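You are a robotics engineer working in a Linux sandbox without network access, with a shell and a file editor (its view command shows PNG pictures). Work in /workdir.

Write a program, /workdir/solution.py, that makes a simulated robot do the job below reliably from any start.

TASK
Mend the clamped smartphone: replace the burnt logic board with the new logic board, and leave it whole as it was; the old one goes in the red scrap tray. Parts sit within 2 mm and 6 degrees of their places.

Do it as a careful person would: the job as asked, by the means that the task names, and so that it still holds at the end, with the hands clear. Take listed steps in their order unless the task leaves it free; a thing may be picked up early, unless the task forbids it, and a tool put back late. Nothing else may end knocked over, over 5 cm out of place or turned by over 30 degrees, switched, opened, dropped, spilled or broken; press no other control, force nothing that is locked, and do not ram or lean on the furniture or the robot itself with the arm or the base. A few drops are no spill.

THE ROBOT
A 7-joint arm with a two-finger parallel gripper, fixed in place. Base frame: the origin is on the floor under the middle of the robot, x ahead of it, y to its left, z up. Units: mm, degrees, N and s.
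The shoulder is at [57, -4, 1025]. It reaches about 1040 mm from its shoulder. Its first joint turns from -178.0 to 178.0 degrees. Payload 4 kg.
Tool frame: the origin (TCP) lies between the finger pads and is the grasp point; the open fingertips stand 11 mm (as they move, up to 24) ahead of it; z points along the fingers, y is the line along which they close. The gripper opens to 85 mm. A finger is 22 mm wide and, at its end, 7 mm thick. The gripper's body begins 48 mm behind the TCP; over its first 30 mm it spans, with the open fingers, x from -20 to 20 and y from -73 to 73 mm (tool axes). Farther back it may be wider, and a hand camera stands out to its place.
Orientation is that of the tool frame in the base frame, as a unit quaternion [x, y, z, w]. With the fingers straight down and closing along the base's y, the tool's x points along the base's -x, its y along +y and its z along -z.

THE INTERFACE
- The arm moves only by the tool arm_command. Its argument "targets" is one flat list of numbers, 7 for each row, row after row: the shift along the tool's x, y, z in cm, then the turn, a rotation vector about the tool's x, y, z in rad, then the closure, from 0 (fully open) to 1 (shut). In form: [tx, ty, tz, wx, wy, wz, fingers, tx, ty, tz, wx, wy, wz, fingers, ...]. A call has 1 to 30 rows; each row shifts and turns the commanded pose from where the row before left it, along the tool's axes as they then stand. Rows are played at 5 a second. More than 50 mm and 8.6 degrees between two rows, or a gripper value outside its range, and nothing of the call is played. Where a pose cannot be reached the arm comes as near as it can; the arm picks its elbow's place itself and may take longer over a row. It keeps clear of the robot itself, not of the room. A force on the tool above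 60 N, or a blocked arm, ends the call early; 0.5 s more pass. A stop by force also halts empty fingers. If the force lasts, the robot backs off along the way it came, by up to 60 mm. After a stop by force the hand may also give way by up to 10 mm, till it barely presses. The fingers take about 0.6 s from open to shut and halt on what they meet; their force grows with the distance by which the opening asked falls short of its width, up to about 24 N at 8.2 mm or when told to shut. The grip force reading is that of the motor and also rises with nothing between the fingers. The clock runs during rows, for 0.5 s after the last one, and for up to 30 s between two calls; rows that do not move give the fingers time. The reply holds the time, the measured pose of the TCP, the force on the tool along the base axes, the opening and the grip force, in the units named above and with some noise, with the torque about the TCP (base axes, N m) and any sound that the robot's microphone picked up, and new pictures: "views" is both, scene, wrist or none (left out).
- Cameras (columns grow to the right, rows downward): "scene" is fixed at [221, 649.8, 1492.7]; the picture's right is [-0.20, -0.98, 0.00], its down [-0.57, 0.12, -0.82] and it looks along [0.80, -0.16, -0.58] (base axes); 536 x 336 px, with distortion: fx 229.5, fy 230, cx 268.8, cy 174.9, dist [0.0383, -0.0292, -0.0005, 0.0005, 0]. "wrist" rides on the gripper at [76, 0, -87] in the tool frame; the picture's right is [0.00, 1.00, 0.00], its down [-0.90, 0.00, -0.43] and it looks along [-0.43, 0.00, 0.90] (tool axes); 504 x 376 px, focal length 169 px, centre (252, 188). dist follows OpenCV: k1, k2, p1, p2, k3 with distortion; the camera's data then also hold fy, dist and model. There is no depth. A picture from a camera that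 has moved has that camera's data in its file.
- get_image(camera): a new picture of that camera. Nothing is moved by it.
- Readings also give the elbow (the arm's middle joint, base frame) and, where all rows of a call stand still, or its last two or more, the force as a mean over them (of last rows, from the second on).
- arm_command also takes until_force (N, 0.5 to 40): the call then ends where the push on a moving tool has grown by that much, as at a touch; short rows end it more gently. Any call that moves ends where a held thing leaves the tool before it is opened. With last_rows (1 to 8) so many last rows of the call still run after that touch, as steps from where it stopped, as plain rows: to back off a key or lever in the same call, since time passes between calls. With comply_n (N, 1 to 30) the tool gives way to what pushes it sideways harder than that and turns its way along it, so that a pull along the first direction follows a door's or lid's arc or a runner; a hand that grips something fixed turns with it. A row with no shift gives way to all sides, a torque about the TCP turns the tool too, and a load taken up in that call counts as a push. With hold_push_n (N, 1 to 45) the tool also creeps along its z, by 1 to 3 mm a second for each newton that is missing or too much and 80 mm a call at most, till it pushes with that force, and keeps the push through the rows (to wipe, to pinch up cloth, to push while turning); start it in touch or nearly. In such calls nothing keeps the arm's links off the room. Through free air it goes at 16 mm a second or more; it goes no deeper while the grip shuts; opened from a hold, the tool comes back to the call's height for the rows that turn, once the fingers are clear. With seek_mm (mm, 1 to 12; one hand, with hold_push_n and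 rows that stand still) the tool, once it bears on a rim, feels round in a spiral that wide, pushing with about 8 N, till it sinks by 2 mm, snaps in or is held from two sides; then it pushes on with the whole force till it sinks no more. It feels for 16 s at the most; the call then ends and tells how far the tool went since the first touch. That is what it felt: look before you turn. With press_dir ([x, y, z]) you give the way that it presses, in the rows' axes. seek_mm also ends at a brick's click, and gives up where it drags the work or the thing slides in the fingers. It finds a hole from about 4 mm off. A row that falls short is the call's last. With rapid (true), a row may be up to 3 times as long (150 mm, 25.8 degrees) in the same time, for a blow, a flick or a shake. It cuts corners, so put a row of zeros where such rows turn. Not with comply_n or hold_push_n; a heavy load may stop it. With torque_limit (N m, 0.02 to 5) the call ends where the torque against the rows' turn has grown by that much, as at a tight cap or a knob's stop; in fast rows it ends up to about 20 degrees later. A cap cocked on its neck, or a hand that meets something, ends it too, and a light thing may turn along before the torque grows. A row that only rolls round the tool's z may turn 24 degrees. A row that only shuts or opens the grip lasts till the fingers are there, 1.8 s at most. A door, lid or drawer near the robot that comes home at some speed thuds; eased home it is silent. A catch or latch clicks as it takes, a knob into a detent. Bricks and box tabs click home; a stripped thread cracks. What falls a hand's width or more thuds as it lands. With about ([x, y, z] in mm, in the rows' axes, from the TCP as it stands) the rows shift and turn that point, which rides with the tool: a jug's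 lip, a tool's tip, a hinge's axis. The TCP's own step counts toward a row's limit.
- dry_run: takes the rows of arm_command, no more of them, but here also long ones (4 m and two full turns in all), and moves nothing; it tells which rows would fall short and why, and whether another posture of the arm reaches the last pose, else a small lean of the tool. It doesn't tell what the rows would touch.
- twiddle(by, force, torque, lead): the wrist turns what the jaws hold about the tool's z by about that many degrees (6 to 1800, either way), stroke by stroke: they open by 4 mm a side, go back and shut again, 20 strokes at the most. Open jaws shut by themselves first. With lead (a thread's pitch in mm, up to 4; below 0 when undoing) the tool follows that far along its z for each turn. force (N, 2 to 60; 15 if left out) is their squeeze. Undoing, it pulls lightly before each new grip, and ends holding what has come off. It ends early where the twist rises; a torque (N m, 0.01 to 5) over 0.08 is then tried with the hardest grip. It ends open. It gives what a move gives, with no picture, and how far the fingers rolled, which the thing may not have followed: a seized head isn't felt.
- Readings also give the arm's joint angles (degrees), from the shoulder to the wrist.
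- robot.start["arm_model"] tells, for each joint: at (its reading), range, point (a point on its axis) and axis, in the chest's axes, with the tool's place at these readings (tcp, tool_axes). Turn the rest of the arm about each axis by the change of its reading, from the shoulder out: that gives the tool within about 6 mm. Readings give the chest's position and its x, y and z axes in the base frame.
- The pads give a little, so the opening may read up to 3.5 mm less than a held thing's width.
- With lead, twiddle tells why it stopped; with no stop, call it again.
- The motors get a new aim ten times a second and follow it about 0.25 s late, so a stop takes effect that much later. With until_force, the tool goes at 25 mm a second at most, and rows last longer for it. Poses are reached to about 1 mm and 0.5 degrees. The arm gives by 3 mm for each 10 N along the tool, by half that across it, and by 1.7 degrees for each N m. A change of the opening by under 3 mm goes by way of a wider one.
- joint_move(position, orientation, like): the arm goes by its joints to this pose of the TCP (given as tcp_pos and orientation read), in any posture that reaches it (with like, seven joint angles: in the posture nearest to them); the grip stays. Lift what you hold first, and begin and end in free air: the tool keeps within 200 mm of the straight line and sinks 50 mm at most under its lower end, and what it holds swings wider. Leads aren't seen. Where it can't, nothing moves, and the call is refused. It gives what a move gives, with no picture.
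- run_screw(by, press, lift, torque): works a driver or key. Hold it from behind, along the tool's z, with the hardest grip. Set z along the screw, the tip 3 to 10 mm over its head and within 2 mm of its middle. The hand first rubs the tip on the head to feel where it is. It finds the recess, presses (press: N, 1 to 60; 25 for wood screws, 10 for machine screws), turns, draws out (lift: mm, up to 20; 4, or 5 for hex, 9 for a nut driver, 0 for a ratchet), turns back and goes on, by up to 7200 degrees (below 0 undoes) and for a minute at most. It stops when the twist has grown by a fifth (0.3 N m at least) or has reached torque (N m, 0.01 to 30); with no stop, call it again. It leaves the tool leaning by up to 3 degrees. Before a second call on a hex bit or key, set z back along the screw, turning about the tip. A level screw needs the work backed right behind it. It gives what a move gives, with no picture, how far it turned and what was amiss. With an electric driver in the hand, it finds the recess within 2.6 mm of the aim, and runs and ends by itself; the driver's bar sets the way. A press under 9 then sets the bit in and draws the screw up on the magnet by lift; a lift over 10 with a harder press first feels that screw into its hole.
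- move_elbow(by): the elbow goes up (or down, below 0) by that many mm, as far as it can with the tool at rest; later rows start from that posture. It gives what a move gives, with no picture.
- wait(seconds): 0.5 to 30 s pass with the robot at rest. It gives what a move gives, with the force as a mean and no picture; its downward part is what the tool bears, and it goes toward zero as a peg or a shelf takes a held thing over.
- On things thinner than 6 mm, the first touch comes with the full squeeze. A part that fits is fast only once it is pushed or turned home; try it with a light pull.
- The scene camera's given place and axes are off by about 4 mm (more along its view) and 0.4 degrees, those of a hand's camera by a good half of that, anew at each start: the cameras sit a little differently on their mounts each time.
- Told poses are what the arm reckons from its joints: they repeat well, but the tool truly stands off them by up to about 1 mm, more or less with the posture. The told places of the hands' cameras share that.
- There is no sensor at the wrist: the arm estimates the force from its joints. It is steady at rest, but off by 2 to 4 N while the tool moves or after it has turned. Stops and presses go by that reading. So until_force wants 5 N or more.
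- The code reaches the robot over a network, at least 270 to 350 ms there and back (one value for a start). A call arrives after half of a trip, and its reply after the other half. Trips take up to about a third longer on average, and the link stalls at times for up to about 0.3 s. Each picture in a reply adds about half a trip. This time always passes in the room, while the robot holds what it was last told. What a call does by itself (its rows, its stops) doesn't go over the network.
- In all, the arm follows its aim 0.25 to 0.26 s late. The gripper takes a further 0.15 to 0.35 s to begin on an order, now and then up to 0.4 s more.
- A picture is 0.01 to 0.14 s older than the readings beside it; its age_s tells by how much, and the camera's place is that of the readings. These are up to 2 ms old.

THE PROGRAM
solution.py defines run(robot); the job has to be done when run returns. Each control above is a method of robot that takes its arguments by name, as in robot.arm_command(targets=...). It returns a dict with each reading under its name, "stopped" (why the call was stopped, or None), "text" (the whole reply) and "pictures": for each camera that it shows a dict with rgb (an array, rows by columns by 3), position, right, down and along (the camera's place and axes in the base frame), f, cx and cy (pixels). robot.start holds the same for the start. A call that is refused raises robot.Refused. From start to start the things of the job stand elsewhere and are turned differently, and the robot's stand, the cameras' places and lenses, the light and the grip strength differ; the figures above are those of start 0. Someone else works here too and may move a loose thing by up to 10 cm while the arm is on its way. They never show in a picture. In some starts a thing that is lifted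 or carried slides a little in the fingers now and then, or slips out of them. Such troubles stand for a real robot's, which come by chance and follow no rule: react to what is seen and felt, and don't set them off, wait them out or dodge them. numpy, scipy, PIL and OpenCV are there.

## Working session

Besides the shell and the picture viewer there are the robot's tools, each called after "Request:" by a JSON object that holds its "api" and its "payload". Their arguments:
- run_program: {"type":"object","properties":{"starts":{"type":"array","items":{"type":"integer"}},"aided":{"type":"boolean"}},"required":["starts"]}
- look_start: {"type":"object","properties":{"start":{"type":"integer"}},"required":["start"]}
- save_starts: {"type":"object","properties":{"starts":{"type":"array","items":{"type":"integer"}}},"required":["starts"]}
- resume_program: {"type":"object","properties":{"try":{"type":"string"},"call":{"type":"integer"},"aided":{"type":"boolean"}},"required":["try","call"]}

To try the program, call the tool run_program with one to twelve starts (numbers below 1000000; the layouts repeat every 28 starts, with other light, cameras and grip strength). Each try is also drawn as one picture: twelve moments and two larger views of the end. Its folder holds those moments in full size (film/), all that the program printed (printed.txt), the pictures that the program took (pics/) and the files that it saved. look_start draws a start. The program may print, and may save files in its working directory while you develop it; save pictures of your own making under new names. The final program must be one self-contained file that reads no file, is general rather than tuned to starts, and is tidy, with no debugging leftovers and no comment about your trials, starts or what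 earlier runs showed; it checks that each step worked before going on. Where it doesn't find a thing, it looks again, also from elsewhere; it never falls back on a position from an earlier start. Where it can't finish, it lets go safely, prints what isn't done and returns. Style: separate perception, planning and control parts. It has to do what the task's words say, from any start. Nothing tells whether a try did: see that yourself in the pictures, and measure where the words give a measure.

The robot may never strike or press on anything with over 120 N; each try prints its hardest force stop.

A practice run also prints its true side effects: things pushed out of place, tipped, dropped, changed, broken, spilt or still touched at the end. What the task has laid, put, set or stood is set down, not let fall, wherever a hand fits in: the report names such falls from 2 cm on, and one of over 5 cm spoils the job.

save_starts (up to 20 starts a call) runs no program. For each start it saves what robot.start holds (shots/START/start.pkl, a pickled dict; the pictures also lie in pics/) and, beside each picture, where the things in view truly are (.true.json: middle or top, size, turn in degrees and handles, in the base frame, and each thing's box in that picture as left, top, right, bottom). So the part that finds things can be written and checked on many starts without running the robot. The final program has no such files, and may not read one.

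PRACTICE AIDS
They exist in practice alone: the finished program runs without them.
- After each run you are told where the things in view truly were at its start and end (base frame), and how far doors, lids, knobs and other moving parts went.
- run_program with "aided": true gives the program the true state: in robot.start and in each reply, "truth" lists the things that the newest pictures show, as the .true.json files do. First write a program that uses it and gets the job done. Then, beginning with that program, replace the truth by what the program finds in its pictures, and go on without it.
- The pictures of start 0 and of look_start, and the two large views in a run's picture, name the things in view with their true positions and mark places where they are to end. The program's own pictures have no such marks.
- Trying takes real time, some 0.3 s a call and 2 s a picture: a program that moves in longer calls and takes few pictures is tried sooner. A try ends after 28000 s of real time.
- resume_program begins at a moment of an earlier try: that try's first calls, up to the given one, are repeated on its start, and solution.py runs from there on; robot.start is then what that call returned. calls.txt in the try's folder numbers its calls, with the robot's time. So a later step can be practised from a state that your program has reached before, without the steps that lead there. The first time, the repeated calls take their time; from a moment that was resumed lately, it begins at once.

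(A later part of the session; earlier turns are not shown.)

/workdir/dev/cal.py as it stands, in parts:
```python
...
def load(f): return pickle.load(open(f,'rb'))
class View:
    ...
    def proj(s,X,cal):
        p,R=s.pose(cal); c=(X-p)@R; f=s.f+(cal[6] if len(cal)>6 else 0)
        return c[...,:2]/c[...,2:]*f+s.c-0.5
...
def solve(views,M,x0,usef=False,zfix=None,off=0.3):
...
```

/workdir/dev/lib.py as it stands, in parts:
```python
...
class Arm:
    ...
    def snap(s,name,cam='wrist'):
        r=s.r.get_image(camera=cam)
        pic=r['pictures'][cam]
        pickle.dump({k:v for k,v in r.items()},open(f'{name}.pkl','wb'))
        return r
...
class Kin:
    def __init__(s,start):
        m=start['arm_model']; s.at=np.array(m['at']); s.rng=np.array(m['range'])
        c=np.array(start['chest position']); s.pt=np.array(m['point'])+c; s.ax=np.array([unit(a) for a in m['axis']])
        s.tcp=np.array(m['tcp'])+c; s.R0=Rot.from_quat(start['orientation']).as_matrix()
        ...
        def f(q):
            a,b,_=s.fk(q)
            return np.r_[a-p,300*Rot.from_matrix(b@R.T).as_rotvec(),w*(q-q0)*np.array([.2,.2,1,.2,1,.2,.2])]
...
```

```bash
cd /workdir; cat > /tmp/t.py <<'EOF'
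import sys,json; sys.path.insert(0,'dev')
from cal import *
for i in list(range(0,40,1)):
    r=load(f'shots/{i}/start.pkl'); v=View(r); R=Rot.from_quat(r['orientation']).as_matrix()
    p=R.T@(v.p-np.array(r['tcp_pos'])); M=R.T@v.R
    T={}
    for c in ('scene','wrist'):
        for t in json.load(open(f'shots/{i}/pics/000_{c}.true.json'))['things']: T[t['name']]=t
    s=T.get('back shell')
    out=''
    if s:
        O=np.array(s['centre']); cal=np.zeros(6)
        def col(u,w,z):
            px=v.proj(np.array([O[0],O[1],z])+u*U+w*V,cal)
            if not(0<px[0]<503 and 0<px[1]<375): return None
            return cv2.getRectSubPix(v.rgb,(3,3),(float(px[0]),float(px[1]))).reshape(-1,3).mean(0).round().astype(int)
        out=f'uv {round((O-[57,-4,0])@U)} {round((O-[57,-4,0])@V)} shell {col(0,0,788)} tray {col(172,-15,764)} bench {col(0,-85,760)}'
    print(i,p.round(1),M[:,2].round(3),v.f,v.c,v.rgb.shape[:2],out)
EOF
python /tmp/t.py
```

```text
0 [ 76.3  -0.9 -86.7] [-0.431  0.     0.902] 169.0 [252. 188.] (376, 504) uv 36 663 shell [136 183 253] tray [254 132 123] bench [179 160 143]
1 [ 77.1  -0.4 -86.7] [-0.43   0.     0.903] 169.0 [252. 188.] (376, 504) uv -63 663 shell [119 169 233] tray [242 122 107] bench [160 144 119]
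2 [ 74.8  -0.4 -86.9] [-0.43  -0.001  0.903] 169.0 [252. 188.] (376, 504) uv -13 663 shell [130 173 233] tray [253 121 102] bench [174 146 116]
3 [ 76.4  -0.6 -86.6] [-0.431 -0.001  0.902] 169.0 [252. 188.] (376, 504) uv 86 612 shell [107 146 208] tray [222 102  91] bench [149 128 110]
4 [ 75.   -0.3 -86.7] [-0.431 -0.     0.902] 169.0 [252. 188.] (376, 504) uv 86 612 shell [121 166 237] tray [ 95  99 105] bench [158 144 130]
5 [ 75.5   0.8 -86.4] [-0.432  0.001  0.902] 169.0 [252. 188.] (376, 504) uv 37 563 shell [119 153 203] tray [254 111  91] bench [166 134 105]
6 [ 75.3   0.9 -87.2] [-0.43   0.     0.903] 169.0 [252. 188.] (376, 504) uv 87 613 shell [121 164 226] tray [242 120 109] bench [165 144 124]
7 [ 76.3   0.9 -86.7] [-0.43  -0.002  0.903] 169.0 [252. 188.] (376, 504) uv -13 663 shell [131 194 254] tray [254 141 136] bench [172 163 150]
8 [ 75.6   0.9 -86.7] [-0.432 -0.     0.902] 169.0 [252. 188.] (376, 504) uv -63 663 shell [128 169 237] tray [254 122 110] bench [175 147 126]
9 [ 76.2   1.  -86.9] [-0.433  0.001  0.902] 169.0 [252. 188.] (376, 504) uv -64 612 shell [119 160 226] tray [248 115 103] bench [155 134 116]
10 [ 76.5  -0.7 -86.9] [-0.431 -0.001  0.902] 169.0 [252. 188.] (376, 504) uv 37 563 shell [106 140 183] tray [241 103  83] bench [148 121  93]
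11 [ 76.6   0.9 -86.7] [-0.43   0.001  0.903] 169.0 [252. 188.] (376, 504) uv -13 663 shell [113 153 216] tray [211 101  96] bench [137 126 116]
12 [ 75.6  -0.9 -86.8] [-0.43   0.001  0.903] 169.0 [252. 188.] (376, 504) uv -13 663 shell [110 151 219] tray [234 106  99] bench [152 131 115]
13 [ 74.9   0.6 -86.8] [-0.43  -0.001  0.903] 169.0 [252. 188.] (376, 504) uv 87 562 shell [115 151 206] tray [243 112  98] bench [153 130 109]
14 [ 75.1   0.4 -86.8] [-0.431 -0.001  0.902] 169.0 [252. 188.] (376, 504) uv -63 663 shell [126 168 230] tray [33 34 35] bench [165 141 116]
15 [ 75.4   1.1 -87. ] [-0.428 -0.     0.904] 169.0 [252. 188.] (376, 504) uv -13 663 shell [140 182 239] tray [255 134 114] bench [183 161 133]
16 [ 74.8  -0.4 -87.1] [-0.431 -0.     0.902] 169.0 [252. 188.] (376, 504) uv 37 563 shell [120 167 247] tray [255 121 115] bench [166 144 130]
17 [ 74.9   1.  -86.5] [-0.431  0.002  0.902] 169.0 [252. 188.] (376, 504) uv -113 612 shell [108 155 229] tray [224 105 100] bench [132 120 110]
18 [ 74.9  -0.4 -87. ] [-0.429 -0.001  0.903] 169.0 [252. 188.] (376, 504) uv -13 612 shell [100 136 190] tray [224 102  89] bench [135 115  95]
19 [ 74.8  -1.1 -86.7] [-0.429  0.001  0.903] 169.0 [252. 188.] (376, 504) uv -13 612 shell [114 150 206] tray [220 103  89] bench [147 127 107]
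20 [ 76.4   0.  -86.7] [-0.429 -0.     0.903] 169.0 [252. 188.] (376, 504) uv 37 612 shell [123 146 190] tray [241 108  90] bench [165 131 108]
21 [ 74.8  -0.9 -86.6] [-0.429 -0.001  0.903] 169.0 [252. 188.] (376, 504) uv -64 612 shell [112 146 200] tray [211 100  90] bench [148 128 110]
22 [ 75.3   1.2 -86.7] [-0.431 -0.     0.902] 169.0 [252. 188.] (376, 504) uv -114 663 shell [128 164 220] tray [254 116  98] bench [164 133 107]
23 [ 75.2   0.9 -86.8] [-0.431 -0.001  0.902] 169.0 [252. 188.] (376, 504) uv 37 612 shell [100 134 183] tray [216  95  80] bench [133 111  90]
24 [ 76.8   0.4 -86.7] [-0.431 -0.002  0.903] 169.0 [252. 188.] (376, 504) uv -13 663 shell None tray [230 105  89] bench [154 135 112]
25 [ 74.9  -0.3 -86.9] [-0.429 -0.001  0.903] 169.0 [252. 188.] (376, 504) uv -13 663 shell [115 168 242] tray [236 122 112] bench [147 139 121]
26 [ 75.9  -0.9 -86.8] [-0.43  -0.     0.903] 169.0 [252. 188.] (376, 504) uv -13 562 shell [113 155 194] tray [226 109  87] bench [142 128  99]
27 [ 76.6  -0.  -87.1] [-0.431  0.002  0.902] 169.0 [252. 188.] (376, 504) uv -64 713 shell [ 80  99 131] tray [254 129 116] bench [180 152 130]
28 [ 76.3  -1.2 -86.8] [-0.43   0.     0.903] 169.0 [252. 188.] (376, 504) uv 37 663 shell [122 162 225] tray [238 117 104] bench [164 144 126]
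29 [ 76.3  -0.9 -86.8] [-0.429 -0.001  0.903] 169.0 [252. 188.] (376, 504) uv -63 663 shell [168 208 255] tray [253 148 136] bench [215 186 172]
30 [ 75.3  -1.2 -86.8] [-0.431  0.     0.902] 169.0 [252. 188.] (376, 504) uv -13 663 shell [54 54 55] tray [254 144 131] bench [192 165 144]
31 [ 76.8  -0.7 -86.6] [-0.43   0.001  0.903] 169.0 [252. 188.] (376, 504) uv 86 612 shell [128 177 254] tray [255 134 123] bench [182 161 140]
32 [ 75.5   1.1 -86.9] [-0.431  0.001  0.902] 169.0 [252. 188.] (376, 504) uv 86 612 shell [117 153 211] tray [240 113  98] bench [161 135 112]
33 [ 74.9  -0.7 -86.5] [-0.432  0.     0.902] 169.0 [252. 188.] (376, 504) uv 37 563 shell [120 159 222] tray [235 114 104] bench [155 135 118]
34 [ 75.2   1.1 -86.5] [-0.431 -0.001  0.902] 169.0 [252. 188.] (376, 504) uv 86 612 shell [128 176 251] tray [254 126 116] bench [172 152 136]
35 [ 76.8   0.1 -86.8] [-0.429 -0.     0.903] 169.0 [252. 188.] (376, 504) uv -13 663 shell [132 175 235] tray [247 134 121] bench [166 144 126]
36 [ 76.5  -0.4 -86.9] [-0.43  -0.001  0.903] 169.0 [252. 188.] (376, 504) uv -63 663 shell [102 122 150] tray [44 42 41] bench [198 161 132]
37 [ 76.2  -0.8 -87. ] [-0.429  0.002  0.903] 169.0 [252. 188.] (376, 504) uv -64 612 shell [111 149 207] tray [229 110  96] bench [140 123 104]
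38 [ 74.9   0.5 -87.1] [-0.43  -0.001  0.903] 169.0 [252. 188.] (376, 504) uv 37 563 shell [ 90 128 191] tray [212 100  96] bench [129 115 106]
39 [ 74.6   0.3 -86.6] [-0.43  -0.003  0.903] 169.0 [252. 188.] (376, 504) uv -13 663 shell [175 218 252] tray [46 48 49] bench [202 174 149]
```

```bash
mkdir -p /workdir/src; cd /workdir; cat > src/a_geometry.py <<'EOF'
"""Replace the logic board of a clamped smartphone.

The phone is opened layer by layer (shell, guard, ribbon), the burnt board goes
into the scrap tray, and the new board and the three layers go back in.  Every
place comes from the wrist camera and from touch.

Units are mm, degrees and N.  A pose is a 4 x 4 matrix in the base frame.  The
frame of a part lies in the middle of its underside, with x toward the camera
end of the phone and z up.
"""
from dataclasses import dataclass

import cv2
import numpy as np
from scipy.optimize import least_squares
from scipy.spatial.transform import Rotation

inv = np.linalg.inv


class GiveUp(Exception):
    """The job cannot be carried on."""


# =============================================================================
# Geometry
# =============================================================================

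def pose(x=0.0, y=0.0, z=0.0, yaw=0.0, pitch=0.0, roll=0.0):
    result = np.eye(4)
    result[:3, :3] = Rotation.from_euler("ZYX", [yaw, pitch, roll], degrees=True).as_matrix()
    result[:3, 3] = x, y, z
    return result


def from_twist(twist):
    """The pose for three shifts and a rotation vector in degrees."""
    result = np.eye(4)
    result[:3, :3] = Rotation.from_rotvec(np.radians(twist[3:6])).as_matrix()
    result[:3, 3] = twist[:3]
    return result


def to_twist(frame):
    return np.r_[frame[:3, 3], np.degrees(Rotation.from_matrix(frame[:3, :3]).as_rotvec())]


def apply(frame, points):
    return np.asarray(points, float) @ frame[:3, :3].T + frame[:3, 3]


def heading(frame):
    return np.degrees(np.arctan2(frame[1, 0], frame[0, 0]))


def tilt(frame):
    return np.degrees(np.arccos(np.clip(abs(frame[2, 2]), 0, 1)))


def wrap(angle):
    return (angle + 180) % 360 - 180


def levelled(frame, z=None):
    return pose(frame[0, 3], frame[1, 3], frame[2, 3] if z is None else z, heading(frame))


def raised(frame, by):
    return pose(z=by) @ frame


def at_height(frame, z):
    return raised(frame, z - frame[2, 3])


def apart(a, b):
    """Horizontal distance between two poses."""
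    return np.linalg.norm(a[:2, 3] - b[:2, 3])


def pointing_down(x, y, z, yaw, pitch=0.0):
    """Tool pose with the fingers down, its x along yaw, leaning about its y."""
    return pose(x, y, z, yaw, roll=180) @ pose(pitch=pitch)


FINGER_HALF_WIDTH = 11.0
FULL_OPENING = 85.0
CAMERA_IN_TOOL = (76.0, 0.0, -87.0)


def fingertip(opening):
    """How far the fingertips stand ahead of the TCP at this opening."""
    return float(np.interp(opening, [0, 10, 24, 36, 48, 58, 70, 78, 85.3],
                           [24.9, 25.2, 24.8, 23.9, 22.3, 20.3, 17.3, 14.7, 11.8]))


def lowest_point(tool, opening):
    """Height of the lowest corner of the fingertips."""
    return apply(tool, [[x, 0, fingertip(opening)] for x in (-FINGER_HALF_WIDTH, FINGER_HALF_WIDTH)])[:, 2].min()


EOF
cat > src/b_shapes.py <<'EOF'
# =============================================================================
# What the things look like
# =============================================================================

@dataclass
class Edge:
    """Points along a visible edge.

    Each point has an upper and a lower place, since a thing with side walls
    shows its top or its foot as its outline, according to the viewpoint.
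    """
    points: np.ndarray
    normals: np.ndarray
    weight: float


def edge(xy, normals, top, foot=None, shoulder=0.0, weight=1.0):
    xy, normals = np.asarray(xy, float), np.asarray(normals, float)
    levels = [(shoulder, top), (0.0, top - shoulder), (0.0, top if foot is None else foot)]
    points = [np.c_[xy - inset * normals, np.full(len(xy), z)] for inset, z in levels]
    return Edge(np.stack(points, 1), np.c_[normals, np.zeros(len(xy))], weight)


def box(x0, x1, y0, y1, top, corner=1.0, sides="WESN", **options):
    """The straight sides of a rectangle: W and E end it in x, S and N in y."""
    def along(a, b):
        return np.linspace(a + corner, b - corner, max(3, int((b - a - 2 * corner) / 2) + 1))
    lines = {"W": ([(x0, y) for y in along(y0, y1)], (-1, 0)), "E": ([(x1, y) for y in along(y0, y1)], (1, 0)),
             "S": ([(x, y0) for x in along(x0, x1)], (0, -1)), "N": ([(x, y1) for x in along(x0, x1)], (0, 1))}
    return [edge(lines[s][0], [lines[s][1]] * len(lines[s][0]), top, **options) for s in sides]


def disc(x, y, radius, top, **options):
    angles = np.linspace(0, 2 * np.pi, 12, endpoint=False)
    normals = np.c_[np.cos(angles), np.sin(angles)]
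    return [edge([x, y] + radius * normals, normals, top, **options)]


def ramp(values, low, high):
    return np.clip((values - low) / (high - low), 0, 1)


def tint(rgb, colour):
    """How well each pixel fits a colour, from 0 to 1, whatever its brightness."""
    red, green, blue = np.moveaxis(np.log(rgb.astype(np.float32) + 8), -1, 0)
    if colour == "blue":
        return ramp(blue - red, 0.2, 0.35) * ramp(blue - green, 0.03, 0.12)
    if colour == "red":
        return ramp(red - green, 0.35, 0.5) * ramp(blue - green, -0.45, -0.3)
    if colour == "green":
        return ramp(green - red, 0.03, 0.18) * ramp(green - blue, 0.0, 0.1)
    if colour == "orange":
        return ramp(red - blue, 0.45, 0.8) * ramp(green - blue, 0.2, 0.4) * ramp(red - green, 0.08, 0.2)
    if colour == "wood":
        return ramp(green - blue, 0.15, 0.35) * ramp(green - red, -0.45, -0.35)
    return ramp(blue - red, -0.12, 0.02) * ramp(red - blue, -0.5, -0.35)


class Shape:
    """A thing as the camera knows it: its edges and where it shows its colour."""

    def __init__(self, name, size, face, colour, patches, edges):
        self.name, self.size, self.face, self.colour, self.edges = name, size, face, colour, edges
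        self.points = np.concatenate([e.points for e in edges])
        self.normals = np.concatenate([e.normals for e in edges])
        self.weights = np.concatenate([np.full(len(e.points), e.weight) for e in edges])
        self.coloured = np.array([(x, y, face) for x0, x1, y0, y1 in patches
                                  for x in np.arange(x0, x1 + 0.1, 2) for y in np.arange(y0, y1 + 0.1, 2)])
        self.radius = np.hypot(size[0], size[1]) / 2


SHELL = Shape("back shell", (122, 58, 8.3), 8.3, "blue", [(-56, 44, -24, 24)],
              box(-61, 61, -29, 29, 8.3, corner=8, foot=0, shoulder=2)
              + disc(51.6, 13.7, 4, 8.5, weight=2) + disc(51.6, 3.8, 2, 8.3))

GUARD = Shape("board guard", (36, 51, 4), 4, "slate", [(-15, 5, 2, 22), (-16, -13, -22, 0), (10, 16, -22, 6)],
              box(-18, 18, -25.4, 25.4, 4, corner=3, foot=0, weight=0.5)
              + box(-10, 6.5, -18.6, -2.1, 4, weight=2) + disc(12.3, 13.5, 4, 4, weight=1.5))

RIBBON = Shape("ribbon connector", (82, 12, 3), 2.6, "orange", [(-31, 31, -4, 4)],
               box(-33, 33, -5, 5, 2.6, sides="SN", weight=0.5) + box(-33, 33, -5, 5, 2.6, sides="WE", weight=2)
               + box(-41, -33, -6, 6, 3, sides="WSN") + box(33, 41, -6, 6, 3, sides="ESN"))

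BOARD = Shape("logic board", (36, 51, 5), 2.2, "green", [(-16, -10, -23, -8), (12, 16, -18, 6), (-2, 6, 13, 23)],
              box(-18, 14, -25.4, 25.4, 2.2, sides="WSN", foot=0) + box(-18, 18, -20.4, 20.4, 2.2, sides="E", foot=0)
              + box(-7.2, 10.1, -21, -3, 3.8) + box(-15.4, -4.1, 13, 22, 3.6, weight=1.5)
              + box(-5.7, 2.8, 1, 10, 3.2, weight=0.5) + box(7.3, 16.3, 9, 18, 5, weight=0.5)
              + box(-16.7, -10.4, -5, 5, 2.3))

TRAY = Shape("scrap tray", (90, 110, 18), 18, "red", [(-40, 40, -50, 50)],
             box(-45, 45, -55, 55, 18, corner=8, foot=0))

BLOCK = Shape("board block", (80, 90, 16), 16, "wood", [(-38, -32, -42, 42), (32, 38, -42, 42)],
              box(-40, 40, -45, 45, 16, corner=3))

# The clamp's frame lies on the bench under the middle of the phone.
CLAMP = Shape("clamp", (190, 78, 28), 21, "red", [(-68, -63, -17, 17), (63, 68, -17, 17)],
              box(-70, -61, -19.5, 19.5, 21, sides="WSN") + box(61, 70, -19.5, 19.5, 21, sides="ESN")
              + box(-82, 82, -38, 38, 10, corner=6, foot=0, weight=0.3))


EOF
cat > src/c_perception.py <<'EOF'
# =============================================================================
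# Perception
# =============================================================================

class Mount:
    """How the wrist camera truly sits against its told pose."""

    def __init__(self):
        self.error = np.eye(4)


class View:
    """One wrist picture, with the poses of the camera and of the tool."""

    def __init__(self, picture, tool, opening, mount):
        self.rgb, self.tool, self.mount = picture["rgb"], tool, mount
        self.focal = picture["f"]
        self.centre = np.array([picture["cx"], picture["cy"]]) - 0.5
        left, _, right = np.linalg.svd(np.column_stack([picture[k] for k in ("right", "down", "along")]))
        self.told = pose(*picture["position"])
        self.told[:3, :3] = left @ right
        self.shade = cv2.GaussianBlur(np.sqrt(self.rgb.astype(np.float32) + 10), (0, 0), 0.6)
        self.clear = self._clear_of_fingers(opening)

    @property
    def camera(self):
        return self.told @ self.mount.error

    def project(self, points, camera=None):
        local = apply(inv(self.camera if camera is None else camera), points)
        return local[..., :2] / np.maximum(local[..., 2:], 1.0) * self.focal + self.centre

    def on_plane(self, pixels, z, camera=None):
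        """Where the rays of these pixels meet the level plane at height z."""
        camera = self.camera if camera is None else camera
        flat = (np.asarray(pixels, float) - self.centre) / self.focal
        rays = np.concatenate([flat, np.ones(flat.shape[:-1] + (1,))], -1) @ camera[:3, :3].T
        return camera[:3, 3] + rays * ((z - camera[2, 3]) / np.minimum(rays[..., 2], -1e-3))[..., None]

    def shows(self, pixels):
        return sample(self.clear, pixels, cv2.INTER_NEAREST) > 0

    def top_view(self, grid):
        """The picture laid on a level grid of points, and where it is valid."""
        pixels = self.project(grid)
        magnification = np.minimum(*(np.linalg.norm(np.gradient(pixels, axis=a), axis=-1) for a in (0, 1)))
        return sample(self.rgb, pixels, cv2.INTER_CUBIC), self.shows(pixels) & (magnification > 0.3)

    def _clear_of_fingers(self, opening):
        height, width = self.rgb.shape[:2]
        mask = np.zeros((height, width), np.uint8)
        mask[2:int(0.765 * height), 2:-2] = 1
        tip = fingertip(opening) + 1
        for side in (-1, 1):
            near, far, outer = self.project(apply(self.tool, [
                [FINGER_HALF_WIDTH + 1, side * (opening / 2 - 0.7), tip],
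                [-FINGER_HALF_WIDTH, side * (opening / 2 - 0.7), tip],
                [FINGER_HALF_WIDTH + 1, side * (opening / 2 + 9), tip]]))
            outline = [outer, near, far, (far[0], height), outer + (side * width, height), outer + (side * width, 0.6 * width)]
            cv2.fillPoly(mask, [np.round(outline).astype(np.int32)], 0)
        return mask


def sample(image, pixels, method=cv2.INTER_LINEAR):
    """The image's values at pixel positions given in an array of any shape."""
    pixels = np.clip(np.asarray(pixels, np.float32), -1e4, 1e4)
    table = pixels if pixels.ndim == 3 else pixels.reshape(1, -1, 2)
    values = cv2.remap(image, table, None, method)
    return values.reshape(pixels.shape[:-1] + image.shape[2:])


def level_grid(frame, half_x, half_y, step=1.0):
    """Points on the xy plane of a frame, as rows (y) and columns (x)."""
    x, y = np.meshgrid(np.arange(-half_x, half_x + 0.1, step), np.arange(-half_y, half_y + 0.1, step))
    return apply(frame, np.stack([x, y, np.zeros_like(x)], -1))


@dataclass
class Fit:
    """A thing's pose and the evidence for it, each from 0 to 1."""
    pose: np.ndarray
    edges: float
    colour: float
    seen: float

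    @property
    def good(self):
        return self.edges > 0.55 and self.colour > 0.3 and self.seen > 0.45

    @property
    def score(self):
        return (self.edges + 0.4 * self.colour) * min(1.0, self.seen / 0.7)


def edge_matches(shape, frame, view, reach):
    """Pair the shape's edge points with the picture's edges up to reach pixels away."""
    points = apply(frame, shape.points)
    pixels = view.project(points)
    tangents = np.cross([0, 0, 1], shape.normals) @ frame[:3, :3].T
    along = view.project(points[:, 0] + 0.5 * tangents) - pixels[:, 0]
    along /= np.maximum(np.linalg.norm(along, axis=1, keepdims=True), 1e-6)
    across = along[:, ::-1] * [-1, 1]
    level = np.argmax(np.einsum("nlk,nk->nl", pixels, across), axis=1)
    rows = np.arange(len(points))
    start = pixels[rows, level]

    steps = np.arange(-reach - 1.5, reach + 1.51, 0.25)
    line = start[:, None] + steps[None, :, None] * across[:, None]
    strips = np.stack([sample(view.shade, line + d * along[:, None]) for d in (-1, 0, 1)])
    profile = strips.mean(0)
    slope = np.linalg.norm(profile[:, 4:] - profile[:, :-4], axis=-1)
    steps = steps[2:-2]
    before, here, after = slope[:, :-2], slope[:, 1:-1], slope[:, 2:]
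    peaks = (here >= before) & (here > after)
    merit = peaks * np.sqrt(here) * np.exp(-0.5 * (steps[1:-1] / (0.7 * reach)) ** 2)
    best = np.argmax(merit, axis=1)
    b, h, a = before[rows, best], here[rows, best], after[rows, best]
    offset = steps[1:-1][best] + 0.125 * (b - a) / np.minimum(b - 2 * h + a, -1e-6)
    strength = ramp(h, 0.2, 0.8) * peaks[rows, best]
    visible = view.shows(start + 1.5 * across) & view.shows(start - 1.5 * across)
    return shape.points[rows, level], start + offset[:, None] * across, across, offset, strength, visible


def fit(shape, views, guess, slack, reaches=(4, 3, 2, 1.5, 1.2), start=None):
    """Refine a pose by laying the shape's edges on those of the pictures.

    slack tells how far each of the six coordinates, in the thing's own axes,
    is expected to differ from the guess.
    """
    slack = np.asarray(slack, float)
    twist = np.zeros(6) if start is None else to_twist(inv(guess) @ start)
    for reach in reaches:
        matches = [edge_matches(shape, guess @ from_twist(twist), view, reach) for view in views]

        def misfit(candidate):
            frame = guess @ from_twist(candidate)
            return np.concatenate([np.sum((view.project(apply(frame, m[0])) - m[1]) * m[2], axis=1)
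                                   for view, m in zip(views, matches)])

        trust = np.concatenate([shape.weights * m[4] * m[5] for m in matches]) / 0.7 ** 2
        error = misfit(twist)
        jacobian = np.column_stack([(misfit(twist + 0.01 * unit) - error) / 0.01 for unit in np.eye(6)])
        change = np.zeros(6)
        for _ in range(6):
            weights = trust / (1 + ((error + jacobian @ change) / (0.3 * reach)) ** 2)
            normal = jacobian.T @ (weights[:, None] * jacobian) + np.diag(slack ** -2)
            change = -np.linalg.solve(normal, jacobian.T @ (weights * error) + twist * slack ** -2)
        twist = twist + change
    return assess(shape, views, guess @ from_twist(twist))


def assess(shape, views, frame):
    """The evidence that the thing lies at this pose."""
    found = total = 0.0
    seen = np.zeros(len(shape.points), bool)
    colours = []
    for view in views:
        _, _, _, offset, strength, visible = edge_matches(shape, frame, view, 1.5)
        found += np.sum(shape.weights * visible * strength * (abs(offset) < 0.9))
        total += np.sum(shape.weights * visible)
        seen |= visible
        pixels = view.project(apply(frame, shape.coloured))
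        colours.append(tint(sample(view.rgb, pixels), shape.colour)[view.shows(pixels)])
    colours = np.concatenate(colours)
    return Fit(frame, found / max(total, 1.0), colours.mean() if len(colours) else 0.0,
               np.average(seen, weights=shape.weights))


def search_map(shape, view, grid):
    """Edge direction (at twice its angle, so that its sign drops out) and colour, from above."""
    rgb, valid = view.top_view(grid)
    shade = cv2.GaussianBlur(np.sqrt(rgb.astype(np.float32) + 10), (0, 0), 0.8)
    dx, dy = (cv2.Sobel(shade, cv2.CV_32F, *order, scale=1 / 8) for order in ((1, 0), (0, 1)))
    cosine, sine = (dx * dx - dy * dy).sum(-1), (2 * dx * dy).sum(-1)
    norm = np.hypot(cosine, sine) + 0.06
    layers = np.dstack([cosine / norm, sine / norm, tint(rgb, shape.colour)])
    return layers * cv2.erode(valid.astype(np.uint8), np.ones((5, 5)))[..., None]


def search_template(shape, yaw):
    half = int(shape.radius) + 3
    template = np.zeros((2 * half + 1, 2 * half + 1, 3), np.float32)
    turn = pose(yaw=yaw)
    normals = shape.normals @ turn[:3, :3].T
    angle = 2 * np.arctan2(normals[:, 1], normals[:, 0])
    share = shape.weights / shape.weights.sum()
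    for points, layer, values in ((shape.points[:, 1], 0, share * np.cos(angle)),
                                  (shape.points[:, 1], 1, share * np.sin(angle)),
                                  (shape.coloured, 2, 0.5 / len(shape.coloured))):
        x, y = np.round(apply(turn, points)[:, :2] + half).astype(int).T
        np.add.at(template[..., layer], (y, x), values)
    return cv2.GaussianBlur(template, (0, 0), 0.7)


def search(shape, view, around, radius, turn=180, count=4):
    """Rough poses of a level thing within radius mm and turn degrees of a pose, best first."""
    half = int(radius) + int(shape.radius) + 3
    layers = search_map(shape, view, level_grid(raised(around, shape.face), half, half))
    step = min(5.0, 180 / shape.radius)
    yaws = np.arange(-turn, turn + 0.1, step)
    scores = np.stack([cv2.matchTemplate(layers, search_template(shape, yaw), cv2.TM_CCORR) for yaw in yaws])
    poses = []
    for _ in range(count):
        k, y, x = np.unravel_index(np.argmax(scores), scores.shape)
        if scores[k, y, x] < 0.3:
            break
        poses.append(around @ pose(x - int(radius), y - int(radius), yaw=yaws[k]))
        scores[abs(wrap(yaws - yaws[k])) < 25, max(0, y - 10):y + 11, max(0, x - 10):x + 11] = 0
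    return poses


def blue_patches(view):
    """Rough clamp poses for the blue patches that have a phone's shape and red jaws at their ends."""
    mask = ((tint(view.rgb, "blue") > 0.5) & (view.clear > 0)).astype(np.uint8)
    mask = cv2.morphologyEx(mask, cv2.MORPH_OPEN, np.ones((2, 2)))
    red = cv2.dilate(tint(view.rgb, "red"), np.ones((5, 5)))
    eye = view.camera[:3, 3]
    found = []
    for contour in cv2.findContours(mask, cv2.RETR_EXTERNAL, cv2.CHAIN_APPROX_NONE)[0]:
        if cv2.contourArea(contour) < 80:
            continue
        outline = (view.on_plane(contour[:, 0], eye[2] - 100) - eye)[:, :2].astype(np.float32)
        middle, (length, width), yaw = cv2.minAreaRect(outline)
        if length < width:
            length, width, yaw = width, length, yaw + 90
        if not 1.5 < length / max(width, 1e-3) < 2.7 or cv2.contourArea(cv2.convexHull(outline)) < 0.75 * length * width:
            continue
        scale = SHELL.size[0] / length
        top = pose(*(eye + scale * np.r_[middle, -100]), yaw)
        jaws = [sample(red, view.project(apply(top, [[end * x, y, -5] for x in (64, 68) for y in (-10, 0, 10)]))).max()
                for end in (-1, 1)]
        if max(jaws) > 0.4 and 80 < 100 * scale < 800:
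            found.append((sum(jaws) + min(scale, 5) / 5, raised(top, -CLAMP.size[2])))
    return [frame for _, frame in sorted(found, key=lambda item: -item[0])]


def bench_texture(view, grid):
    """The fine grain of the picture laid on the bench, and where it is valid."""
    rgb, valid = view.top_view(grid)
    grey = np.log(cv2.cvtColor(rgb, cv2.COLOR_RGB2GRAY).astype(np.float32) + 10)
    return cv2.GaussianBlur(grey, (0, 0), 0.8) - cv2.GaussianBlur(grey, (0, 0), 4), valid


def match_patch(first, second, y, x, half, reach):
    """Where a patch of the first image lies in the second, or None."""
    outer = half + reach
    scores = cv2.matchTemplate(second[y - outer:y + outer + 1, x - outer:x + outer + 1],
                               first[y - half:y + half + 1, x - half:x + half + 1], cv2.TM_CCOEFF_NORMED)
    row, column = np.unravel_index(scores.argmax(), scores.shape)
    if scores[row, column] < 0.65 or min(row, column) == 0 or max(row, column) == 2 * reach:
        return None
    s = scores[row - 1:row + 2, column - 1:column + 2]
    cross = (s[2, 2] + s[0, 0] - s[2, 0] - s[0, 2]) / 4
    curvature = np.array([[s[1, 2] + s[1, 0] - 2 * s[1, 1], cross], [cross, s[2, 1] + s[0, 1] - 2 * s[1, 1]]])
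    if np.linalg.eigvalsh(curvature).max() > -0.04:
        return None
    fraction = -np.linalg.solve(curvature, [(s[1, 2] - s[1, 0]) / 2, (s[2, 1] - s[0, 1]) / 2])
    return np.array([x + column - reach, y + row - reach]) + fraction


def bench_matches(views, bench, reach, half=12):
    """Pixels of the same bench spots, for each pair of views."""
    grid = level_grid(bench, 240, 170)
    textures = []
    for view in views:
        grain, valid = bench_texture(view, grid)
        rgb = view.top_view(grid)[0]
        valid &= (rgb[..., 0] > rgb[..., 2]) & (tint(rgb, "red") < 0.5)
        textures.append((grain, cv2.erode(valid.astype(np.uint8), np.ones((2 * half + 1,) * 2)) > 0))
    border = half + reach
    spots = [(y, x) for y in range(border, grid.shape[0] - border, 18) for x in range(border, grid.shape[1] - border, 18)]
    pairs = []
    for i, (first, first_valid) in enumerate(textures):
        for j, (second, second_valid) in enumerate(textures[:i]):
            hits = [((x, y), match_patch(first, second, y, x, half, reach))
                    for y, x in spots if first_valid[y, x] and second_valid[y, x]]
            hits = np.array([hit for hit in hits if hit[1] is not None])
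            if len(hits):
                places = apply(bench, np.dstack([hits - [240, 170], np.zeros(hits.shape[:2])]))
                pairs.append((i, j, views[i].project(places[:, 0]), views[j].project(places[:, 1])))
    return pairs


def calibrate(views, bench):
    """Find the camera's mounting error from the bench's grain; return the bench's height, or None."""
    mount = views[0].mount
    unknowns = np.r_[to_twist(mount.error), bench[2, 3], np.zeros(3 * len(views))]
    for reach in (10, 5):
        pairs = bench_matches(views, at_height(bench, unknowns[6]), reach)
        if sum(len(pair[2]) for pair in pairs) < 60:
            return None

        def misfit(x):
            stand_off = x[7:].reshape(-1, 3)
            cameras = [pose(*d) @ view.told @ from_twist(x) for view, d in zip(views, stand_off)]
            errors = [views[j].project(views[i].on_plane(a, x[6], cameras[i]), cameras[j]) - b for i, j, a, b in pairs]
            return np.r_[np.concatenate(errors).ravel(), x[:3] / 30, x[3:6] / 3, stand_off.ravel() / 2]

        for loss, scale in (("soft_l1", 0.3), ("cauchy", 0.25)):
            solution = least_squares(misfit, unknowns, loss=loss, f_scale=scale, max_nfev=25)
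            unknowns = solution.x
        mount.error = from_twist(unknowns)
    return unknowns[6] if np.median(abs(solution.fun)) < 0.35 else None


EOF
cat > dev/t.py <<'EOF'
"""offline helpers"""
import sys,pickle,json,glob,time,os
_src=''.join(open(f).read() for f in sorted(glob.glob('/workdir/src/*.py')))
exec(compile(_src,'src','exec'))
np.set_printoptions(suppress=True,precision=2,linewidth=170)
CAMT=np.eye(4); CAMT[:3,:3]=np.column_stack([[0,1,0],[-0.9026,0,-0.4305],[-0.4305,0,0.9026]]); CAMT[:3,3]=[76,0,-87]
def mkview(pic,opening,mount,tool=None):
    v=View(pic,np.eye(4),0,mount) if tool is None else None
    return View(pic,v.told@inv(CAMT) if tool is None else tool,opening,mount)
def lv(f,opening,mount):
    r=pickle.load(open(f if f.endswith('pkl') else f'/workdir/runs/{f}.pkl','rb')); v=mkview(r['pictures']['wrist'],opening,mount); v.truth=r.get('truth'); v.name=f; return v
def draw(view,items,scale=3,crop=None,mask=True):
    im=cv2.resize(view.rgb,None,fx=scale,fy=scale,interpolation=cv2.INTER_CUBIC)
    if mask:
        for c in cv2.findContours(cv2.resize(view.clear,None,fx=scale,fy=scale,interpolation=cv2.INTER_NEAREST),cv2.RETR_LIST,cv2.CHAIN_APPROX_SIMPLE)[0]: cv2.polylines(im,[c],True,(0,255,255),1)
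    allp=[]
    for shape,fr in items:
        P,tgt,ac,off,st,vis=edge_matches(shape,fr,view,1.5)
        px=view.project(apply(fr,P)); allp.append(px)
        for p,o,s,w in zip(px,off,st,vis):
            if w: cv2.circle(im,tuple(np.round(((p+0.5)*scale-0.5)*4).astype(int)),5,(0,255,0) if abs(o)<0.9 and s>0.5 else (255,0,255),-1,cv2.LINE_AA,2)
    if crop and allp:
        c=np.concatenate(allp); c=(c.min(0)+c.max(0))/2*scale; h=crop//2
        im=cv2.copyMakeBorder(im,h,h,h,h,cv2.BORDER_CONSTANT); x,y=np.clip(c.astype(int),0,[im.shape[1]-2*h,im.shape[0]-2*h]); im=im[y:y+2*h,x:x+2*h]
    return im
def mont(ims,cols,out='/tmp/m1.png'):
    h=max(i.shape[0] for i in ims); w=max(i.shape[1] for i in ims)
    rows=-(-len(ims)//cols); M=np.zeros((h*rows,w*cols,3),np.uint8)
    for k,i in enumerate(ims): M[(k//cols)*h:(k//cols)*h+i.shape[0],(k%cols)*w:(k%cols)*w+i.shape[1]]=i
    cv2.imwrite(out,M[:,:,::-1])
def fs(f): return f'{to_twist(f.pose)} e{f.edges:.2f} c{f.colour:.2f} s{f.seen:.2f}'
M0=Mount(); M0.error=from_twist(np.array([0.595,0.55,-3.65,-0.026,0.074,-0.09]))
EOF
cat > /tmp/t.py <<'EOF'
exec(open('/workdir/dev/t.py').read())
for i in range(40):
    r=pickle.load(open(f'shots/{i}/start.pkl','rb')); v=mkview(r['pictures']['wrist'],85,Mount())
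    T={t['name']:t for c in ('scene','wrist') for t in json.load(open(f'shots/{i}/pics/000_{c}.true.json'))['things']}
    c=np.array(T['back shell']['centre'])-[0,0,24]
    print(i,round(v.camera[2,3]),[ (np.round(f[:3,3]-c).astype(int).tolist(),round(heading(f))) for f in blue_patches(v)])
m=Mount(); t=time.time()
vs=[lv(f'005_start0/p{i}',85,m) for i in range(5)]
print(calibrate(vs,pose(551,439,764,-45)),to_twist(m.error),time.time()-t)
EOF
python /tmp/t.py
```

```text
0 1173 [([8, 2, -11], 135)]
1 1170 [([12, 3, -9], 135)]
2 1188 [([16, 1, -12], 135)]
3 1125 [([-15, 4, 12], 136)]
4 1131 [([5, -2, -3], 135)]
5 1157 [([7, 4, -5], 136)]
6 1093 []
7 1162 [([-7, -3, 6], 134)]
8 1124 [([-2, 6, 1], 135)]
9 1176 [([-6, -4, 12], 136)]
10 1106 [([6, 4, -3], 135)]
11 1101 []
12 1134 [([-14, 1, 9], 136)]
13 1130 [([5, 6, -5], 135)]
14 1103 []
15 1119 [([6, 18, -11], 136)]
16 1177 [([-17, -3, 15], 136)]
17 1156 [([-7, -2, 19], 136)]
18 1172 [([6, 4, -1], 135)]
19 1160 [([4, 3, -1], 135)]
20 1173 [([8, 28, -25], 136), ([694, -196, -247], 102)]
21 1178 [([-1, -3, 0], 135), ([446, -348, -148], 113)]
22 1132 []
23 1179 [([5, 0, 4], 135)]
24 1092 []
25 1185 [([4, 4, -7], 136)]
26 1198 [([2, 1, -2], 135), ([537, -312, -206], 113)]
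27 1184 []
28 1174 [([4, 6, -6], 135)]
29 1164 [([461, -425, -24], 128), ([5, 10, -6], 135)]
30 1193 []
31 1105 [([-16, 2, 8], 135)]
32 1117 [([2, 7, -2], 136)]
33 1165 [([3, -2, -3], 135)]
34 1111 [([37, 57, -64], 136)]
35 1104 []
36 1110 []
37 1198 [([2, 8, -6], 135)]
38 1170 [([-4, -2, 12], 135)]
39 1092 []
760.1970509350562 [ 0.5   0.9  -3.89  0.01  0.1   0.03] 1.5095124244689941
```

```bash
cd /workdir; cat > /tmp/t.py <<'EOF'
exec(open('/workdir/dev/t.py').read())
r=pickle.load(open(f'shots/0/start.pkl','rb'))
print({k:v for k,v in r.items() if k not in('pictures','text')})
for i in range(28):
    r=pickle.load(open(f'shots/{i}/start.pkl','rb'))
    p=r['tcp_pos']; print(i,p,round(np.degrees(np.arctan2(p[1],p[0]))),round(np.hypot(p[0],p[1])),r['joint angles'],r['chest position'])
EOF
python /tmp/t.py | cut -c1-1800
```

```text
{'stopped': None, 't': 0.0, 'tcp_pos': [456.3, 58.8, 1086.2], 'orientation': [0.002, 1.0, 0.0, 0.0], 'ft_force': [0.0, 0.0, 0.0], 'wrist_torque': [0.0, 0.0, 0.0], 'gripper_width': 85.3, 'grasp_force': 0.0, 'joint angles': [-34.1, 22.0, -62.1, 83.8, 19.4, 85.7, 152.1], 'elbow': [181.1, -93.1, 1417.0], 'chest position': [-0.1, 0.1, 1024.8], 'chest axes': [[1.0, 0.0004, 0.0], [-0.0004, 1.0, 0.0], [0.0, 0.0, 1.0]], 'arm_model': {'at': [-34.05, 22.02, -62.08, 83.8, 19.43, 85.73, 152.12], 'range': [[-175.0, 175.0], [-126.0, 126.0], [-175.0, 175.0], [2.0, 145.0], [-175.0, 175.0], [-117.0, 117.0], [-175.0, 175.0]], 'point': [[60.0, 0.0, -128.4], [57.0, -4.5, 0.0], [118.8, -53.9, 195.0], [181.4, -92.7, 392.2], [362.8, 9.3, 378.8], [456.3, 58.6, 370.9], [456.3, 58.7, 203.5]], 'axis': [[0.0, 0.0, 1.0], [0.5599, 0.8285, 0.0], [-0.3106, 0.2099, -0.9271], [-0.4165, 0.8467, 0.3312], [-0.883, -0.4634, 0.0744], [-0.4648, 0.8854, -0.0006], [-0.0004, 0.0005,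 1.0]], 'slides': [False, False, False, False, False, False, False], 'tcp': [456.3, 58.6, 61.4], 'tool_axes': [[-1.0, 0.0032, -0.0004], [0.0032, 1.0, -0.0005], [0.0004, -0.0005, -1.0]]}}
0 [456.3, 58.8, 1086.2] 7 460 [-34.1, 22.0, -62.1, 83.8, 19.4, 85.7, 152.1] [-0.1, 0.1, 1024.8]
1 [18.6, 375.9, 1083.0] 87 376 [94.7, 9.3, -1.6, 89.4, 0.3, 81.3, 83.6] [-0.0, 0.0, 1024.7]
2 [89.1, 365.3, 1101.0] 76 376 [83.6, 7.4, -1.8, 88.3, 0.2, 84.3, 94.6] [-0.0, -0.1, 1024.8]
3 [218.3, 404.5, 1038.1] 62 460 [66.1, 18.1, -3.2, 86.2, 1.1, 75.8, 110.6] [-0.1, 0.1, 1024.8]
4 [457.9, 40.0, 1043.9] 5 460 [-37.9, 24.4, -63.6, 90.3, 22.2, 79.1, 152.1] [0.0, 0.0, 1024.8]
5 [193.5, 417.2, 1071.0] 65 460 [71.7, 17.5, -0.6, 80.8, 0.2, 81.6, 107.9] [-0.1, -0.0, 1024.8]
6 [168.5, 402.3, 1005.9] 67 436 [74.8, 17.0, 0.2, 93.9, -0.1, 69.1, 105.4] [-0.2, -0.0, 1024.8]
7 [288.7, 357.3, 1075.5] 51 459 [57.0, 15.6, -0.1, 82.6, 0.0, 81.7, 122.9] [0.2, 0.0, 1024.9]
8 [130.1, 471.0, 1037.0] 75 489 [82.6, 23.5, 1.9, 78.2, -0.8, 78.2, 99.3] [0.1, -0.0, 1024.8]
9 [306.0, 343.3, 1089.1] 48 460 [55.0, 15.0, 1.1, 80.9, -0.3, 84.1, 126.1] [0.2, -0.0, 1024.8]
10 [278.9, 366.2, 1019.3] 53 460 [57.9, 17.6, -1.4, 90.4, 0.4, 72.0, 120.8] [-0.1, 0.1, 1024.9]
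11 [542.7, 38.3, 1014.8] 4 544 [-25.6, 34.6, -53.1, 78.3, 27.5, 80.3, 153.0] [0.1, -0.0, 1024.7]
12 [149.8, 399.4, 1047.1] 69 427 [77.7, 14.3, 0.7, 89.7, -0.2, 76.0, 103.1] [0.0, -0.1, 1024.9]
13 [459.1, -21.6, 1043.5] -3 460 [125.7, -50.4, 75.1, 93.3, 49.0, 99.3, 132.1] [0.1, 0.0, 1024.8]
14 [37.8, 455.6, 1015.9] 85 457 [92.3, 21.6, -0.4, 85.2, 0.2, 73.2, 87.3] [-0.2, -0.0, 1024.8]
15 [457.7, 7.6, 1032.0] 1 458 [127.3, -44.2, 82.8, 95.4, 43.8, 91.1, 133.7] [-0.0, -0.2, 1024.8]
16 [87.8, 366.3, 1090.0] 77 377 [85.4, 7.5, 0.1, 90.2, 0.0, 82.2, 94.7] [0.2, 0.1, 1024.8]
17 [247.1, 387.8, 1069.8] 57 460 [61.8, 16.7, -3.1, 82.3, 0.9, 81.0, 115.1] [-0.0, 0.0, 1024.9]
18 [248.8, 386.7, 1085.3] 57 460 [62.6, 16.3, -1.7, 79.8, 0.5, 83.9, 115.7] [0.0, -0.2, 1024.7]
19 [406.0, 263.3, 1072.9] 33 484 [23.7, 18.3, -19.1, 80.6, 6.0, 82.1, 137.2] [-0.2, 0.0, 1024.8]
20 [458.4, -36.7, 1086.9] -5 460 [122.2, -42.9, 78.7, 86.8, 42.7, 100.0, 141.6] [-0.1, 0.1, 1024.7]
21 [520.1, 156.8, 1091.9] 17 543 [-4.3, 29.4, -42.0, 66.2, 19.1, 91.0, 146.5] [0.1, -0.1, 1024.9]
22 [293.2, 352.4, 1045.5] 50 458 [55.6, 16.2, -1.0, 87.4, 0.3, 76.4, 123.4] [0.0, -0.0, 1024.9]
23 [327.5, 321.6, 1092.1] 44 459 [48.9, 14.6, -1.6, 81.0, 0.4, 84.4, 129.6] [0.0, -0.1, 1024.7]
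24 [542.9, 26.7, 1005.4] 3 544 [-26.9, 35.0, -52.8, 79.6, 27.7, 78.9, 154.0] [0.0, 0.1, 1025.0]
25 [372.2, 270.9, 1098.5] 36 460 [33.3, 14.1, -9.9, 80.7, 2.4, 85.3, 136.8] [-0.0, -0.1, 1024.8]
26 [450.2, 45.8, 1111.0] 6 453 [-42.3, 27.9, -79.7, 80.9, 27.5, 93.3, 145.4] [0.1, -0.1, 1024.8]
27 [171.8, 335.0, 1096.6] 63 376 [71.1, 5.5, -0.2, 91.3, 0.0, 83.1, 108.7] [0.2, -0.1, 1024.8]
```

```bash
cd /workdir; cat > /tmp/t.py <<'EOF'
exec(open('/workdir/dev/t.py').read())
PH=pose(551.4,438.6,760.2,-45)@pose(1.0,-0.4)
def V_(names,w=85): return [lv(n,w,M0) for n in names]
sets={
 'shell':(SHELL,PH@pose(z=19.6),V_([f'005_start0/p{i}' for i in range(5)])+V_(['006_start0/g0'],72)+V_(['006_start0/g1'],58)),
 'clamp':(CLAMP,PH,V_([f'005_start0/p{i}' for i in range(5)]+['006_start0/i0','012_start0/d4'])+V_(['006_start0/g0'],72)),
 'guard':(GUARD,PH@pose(39,0,22),V_(['006_start0/i0','006_start0/i1','006_start0/i2','007_start0/a0','007_start0/a1','007_start0/a2'])+V_(['007_start0/g0'],62)+V_(['007_start0/g1'],51)),
 'ribbon':(RIBBON,PH@pose(-11,0,22),V_([f'007_start0/b{i}' for i in (0,1,2,4)])+V_(['011_start0/r1'],12)),
 'burnt':(BOARD,PH@pose(39,0,19.5),V_([f'012_start0/c{i}' for i in (0,1,2,4)])+V_(['012_start0/b0'],55.5)),
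 'new':(BOARD,pose(463,555,776.2,-60),V_([f'008_start0/d{i}' for i in (6,7,8)]+['005_start0/p0','005_start0/p1','005_start0/p2'])),
 'tray':(TRAY,pose(662,306,760.2,-45),V_(['005_start0/p0','005_start0/p2','006_start0/i0','012_start0/d4'])),
 'block':(BLOCK,pose(463,555,760.2,-60),V_([f'008_start0/d{i}' for i in (6,7,8)]+['005_start0/p0','005_start0/p1','005_start0/p2'])),
}
ims=[]
for k in sys.argv[1:]:
    sh,g,vs=sets[k]
    f=fit(sh,vs,g,[3,3,0.3,0.1,0.1,2]); print(k,to_twist(inv(g)@f.pose),fs(f))
    for v in vs:
        f1=fit(sh,[v],f.pose,[2,2,0.01,0.01,0.01,2]); print('    ',v.name,to_twist(inv(f.pose)@f1.pose)[[0,1,5]],fs(f1)[-17:])
    ms=[edge_matches(sh,f.pose,v,2.0) for v in vs]; i0=0
    for e in sh.edges:
        n=len(e.points); sl=slice(i0,i0+n); i0+=n; A=[];b=[];per=[]
        for v,m in zip(vs,ms):
            ok=m[5][sl]&(m[4][sl]>0.5)
            if ok.sum()<2: per.append(np.nan); continue
            P=m[0][sl][ok]; N=e.normals[ok]; ac=m[2][sl][ok]; p0=v.project(apply(f.pose,P))
            J=lambda d:np.sum((v.project(apply(f.pose,P+d))-p0)*ac,1)
            if n==12 and abs(e.normals.sum(0)).sum()<1e-6: a=np.c_[J(N),J([0,0,1]),J([1,0,0]),J([0,1,0])]
            else: a=np.c_[J(N),J([0,0,1])]
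            A.append(a); b.append(m[3][sl][ok]); per.append(np.median(m[3][sl][ok]/a[:,0]))
        if not A: continue
        A=np.concatenate(A); b=np.concatenate(b)
        x=least_squares(lambda x:np.r_[A@x-b,0.3*x[1]],np.zeros(A.shape[1]),loss='soft_l1',f_scale=0.3).x
        print('   edge',e.points[:,1].mean(0).round(1),e.normals[0,:2],'out,dz',x,'per view',np.round(per,1))
    ims+=[draw(v,[(sh,f.pose)],scale=3 if sh.radius<35 else 1.5,crop=370) for v in vs]
mont(ims,5)
EOF
python /tmp/t.py shell guard ribbon
```

```text
shell [-0.12 -0.15  1.49 -0.01 -0.24 -0.06] [551.63 437.59 781.29  -0.11  -0.22 -45.06] e0.85 c0.98 s1.00
     005_start0/p0 [-0.11 -1.87  0.72] e0.86 c0.95 s1.00
     005_start0/p1 [ 0.27 -0.07  0.17] e0.88 c0.99 s0.93
     005_start0/p2 [ 0.51  0.74 -0.93] e0.73 c1.00 s0.94
     005_start0/p3 [-0.51 -0.16 -0.26] e0.87 c0.98 s1.00
     005_start0/p4 [-0.1  -0.17 -0.07] e0.91 c0.97 s1.00
     006_start0/g0 [-0.12  0.32  0.08] e0.95 c0.98 s1.00
     006_start0/g1 [-0.15  0.4   0.11] e0.93 c0.99 s0.63
   edge [-61.    0.    6.3] [-1.  0.] out,dz [ 0.06 -0.9 ] per view [ 0.2 -0.4 -0.5  0.1  0.1  0.1  0.2]
   edge [61.   0.   6.3] [1. 0.] out,dz [0.24 0.15] per view [-0.1  0.2  0.7  0.9  0.5  0.8  0.1]
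   edge [  0.  -29.    6.3] [ 0. -1.] out,dz [-0.52  2.29] per view [ 0.7  0.2 -1.6  0.2  0.2 -0.1 -0.1]
   edge [ 0.  29.   6.3] [0. 1.] out,dz [-0.31  1.46] per view [-2.2  0.1  0.  -0.2 -0.2  0.5  0.5]
   edge [51.6 13.7  8.5] [1. 0.] out,dz [-0.02 -0.09 -0.35 -0.07] per view [ 1.2 -0.4 -0.2  0.   0.1  0.1  0.1]
   edge [51.6  3.8  8.3] [1. 0.] out,dz [-0.41 -0.94 -0.59  0.2 ] per view [-0.4 -0.5 -0.3 -0.4 -1.5 -0.5 -1. ]
guard [ 0.    0.04  0.05 -0.03 -0.    0.13] [579.43 410.06 782.25  -0.03   0.01 -44.87] e0.87 c1.00 s1.00
     006_start0/i0 [0.29 0.   0.93] e0.97 c1.00 s0.98
     006_start0/i1 [0.34 0.16 0.27] e0.93 c1.00 s1.00
     006_start0/i2 [ 0.43  0.04 -0.06] e0.90 c1.00 s1.00
     007_start0/a0 [-0.12 -0.07  0.01] e0.95 c1.00 s0.73
     007_start0/a1 [-0.33  0.34  0.03] e1.00 c1.00 s0.72
     007_start0/a2 [ 0.04 -0.01 -0.04] e0.97 c1.00 s1.00
     007_start0/g0 [-0.26 -0.33 -0.01] e0.89 c1.00 s1.00
     007_start0/g1 [-0.12 -0.26  0.76] e0.90 c1.00 s0.87
   edge [-18.  -0.   4.] [-1.  0.] out,dz [0.08 0.56] per view [ 0.3 -0.5 -0.8  0.1  0.4  0.  -1.2  0.8]
   edge [18. -0.  4.] [1. 0.] out,dz [ 0.63 -0.48] per view [ 0.6  1.4  1.1  0.3  nan  0.3  0.3 -0. ]
   edge [  0.  -25.4   4. ] [ 0. -1.] out,dz [ 0.37 -0.38] per view [ 0.2 -0.2  1.   0.5 -0.1  0.4  0.3  nan]
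   edge [ 0.  25.4  4. ] [0. 1.] out,dz [ 0.17 -0.09] per view [ 0.3 -0.  -0.2  nan  0.4  0.1 -0.2  nan]
   edge [-10.  -10.4   4. ] [-1.  0.] out,dz [0.11 0.09] per view [-0.  -0.2 -0.6  0.1  0.4  0.   0.3 -0. ]
   edge [  6.5 -10.4   4. ] [1. 0.] out,dz [0.08 0.09] per view [ 0.8  0.5  0.2 -0.2  nan  0.1 -0.1  0.2]
   edge [ -1.7 -18.6   4. ] [ 0. -1.] out,dz [-0.1  -0.04] per view [ 0.  -0.3 -0.1 -0.  -0.4 -0.1  0.1  0.1]
   edge [-1.7 -2.1  4. ] [0. 1.] out,dz [-0.05  0.08] per view [ 0.   0.   0.1 -0.1  0.3 -0.  -0.4 -0.4]
   edge [12.3 13.5  4. ] [1. 0.] out,dz [ 0.   -0.37 -0.12 -0.1 ] per view [-0.   0.1 -0.2  nan  nan  0.1 -0.2  0. ]
ribbon [-0.12 -0.15  0.21  0.   -0.14 -0.03] [543.85 445.37 782.41  -0.05  -0.13 -45.03] e0.93 c0.99 s1.00
     007_start0/b0 [ 0.06 -0.09 -0.06] e1.00 c1.00 s1.00
     007_start0/b1 [-0.1   0.12  0.09] e0.96 c1.00 s1.00
     007_start0/b2 [-0.01 -0.07 -0.1 ] e0.98 c1.00 s1.00
     007_start0/b4 [ 0.14  0.24 -0.03] e0.99 c0.99 s1.00
     011_start0/r1 [-0.03  0.05 -0.01] e0.93 c1.00 s0.84
   edge [ 0.  -5.   2.6] [ 0. -1.] out,dz [ 0.07 -0.08] per view [ 0.2  0.   0.  -0.   0.2]
   edge [0.  5.  2.6] [0. 1.] out,dz [0.15 0.06] per view [-0.   0.3 -0.1  0.2  0.3]
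   edge [-33.    0.    2.6] [-1.  0.] out,dz [-0.01 -0.1 ] per view [-0.2 -0.   0.   0.  -0. ]
   edge [33.   0.   2.6] [1. 0.] out,dz [-0.08  0.63] per view [-0.1 -0.2 -0.1  0.3 -0. ]
   edge [-41.   0.   3.] [-1.  0.] out,dz [ 0.3  -0.53] per view [-0.3 -0.  -0.1  0.1  0.4]
   edge [-37.  -6.   3.] [ 0. -1.] out,dz [0.27 0.28] per view [ 0.3 -0.1  0.6  0.4  0.3]
   edge [-37.   6.   3.] [0. 1.] out,dz [ 0.15 -0.36] per view [-0.1 -0.1  0.2  0.3  0.3]
   edge [41.  0.  3.] [1. 0.] out,dz [0.03 0.48] per view [-0.  -0.1  0.2  0.3  0.8]
   edge [37. -6.  3.] [ 0. -1.] out,dz [-0.08  0.58] per view [ 0.1 -0.1  0.2 -0.2  nan]
   edge [37.  6.  3.] [0. 1.] out,dz [0.1  0.53] per view [-0.2  0.2 -0.1  0.3  nan]
```

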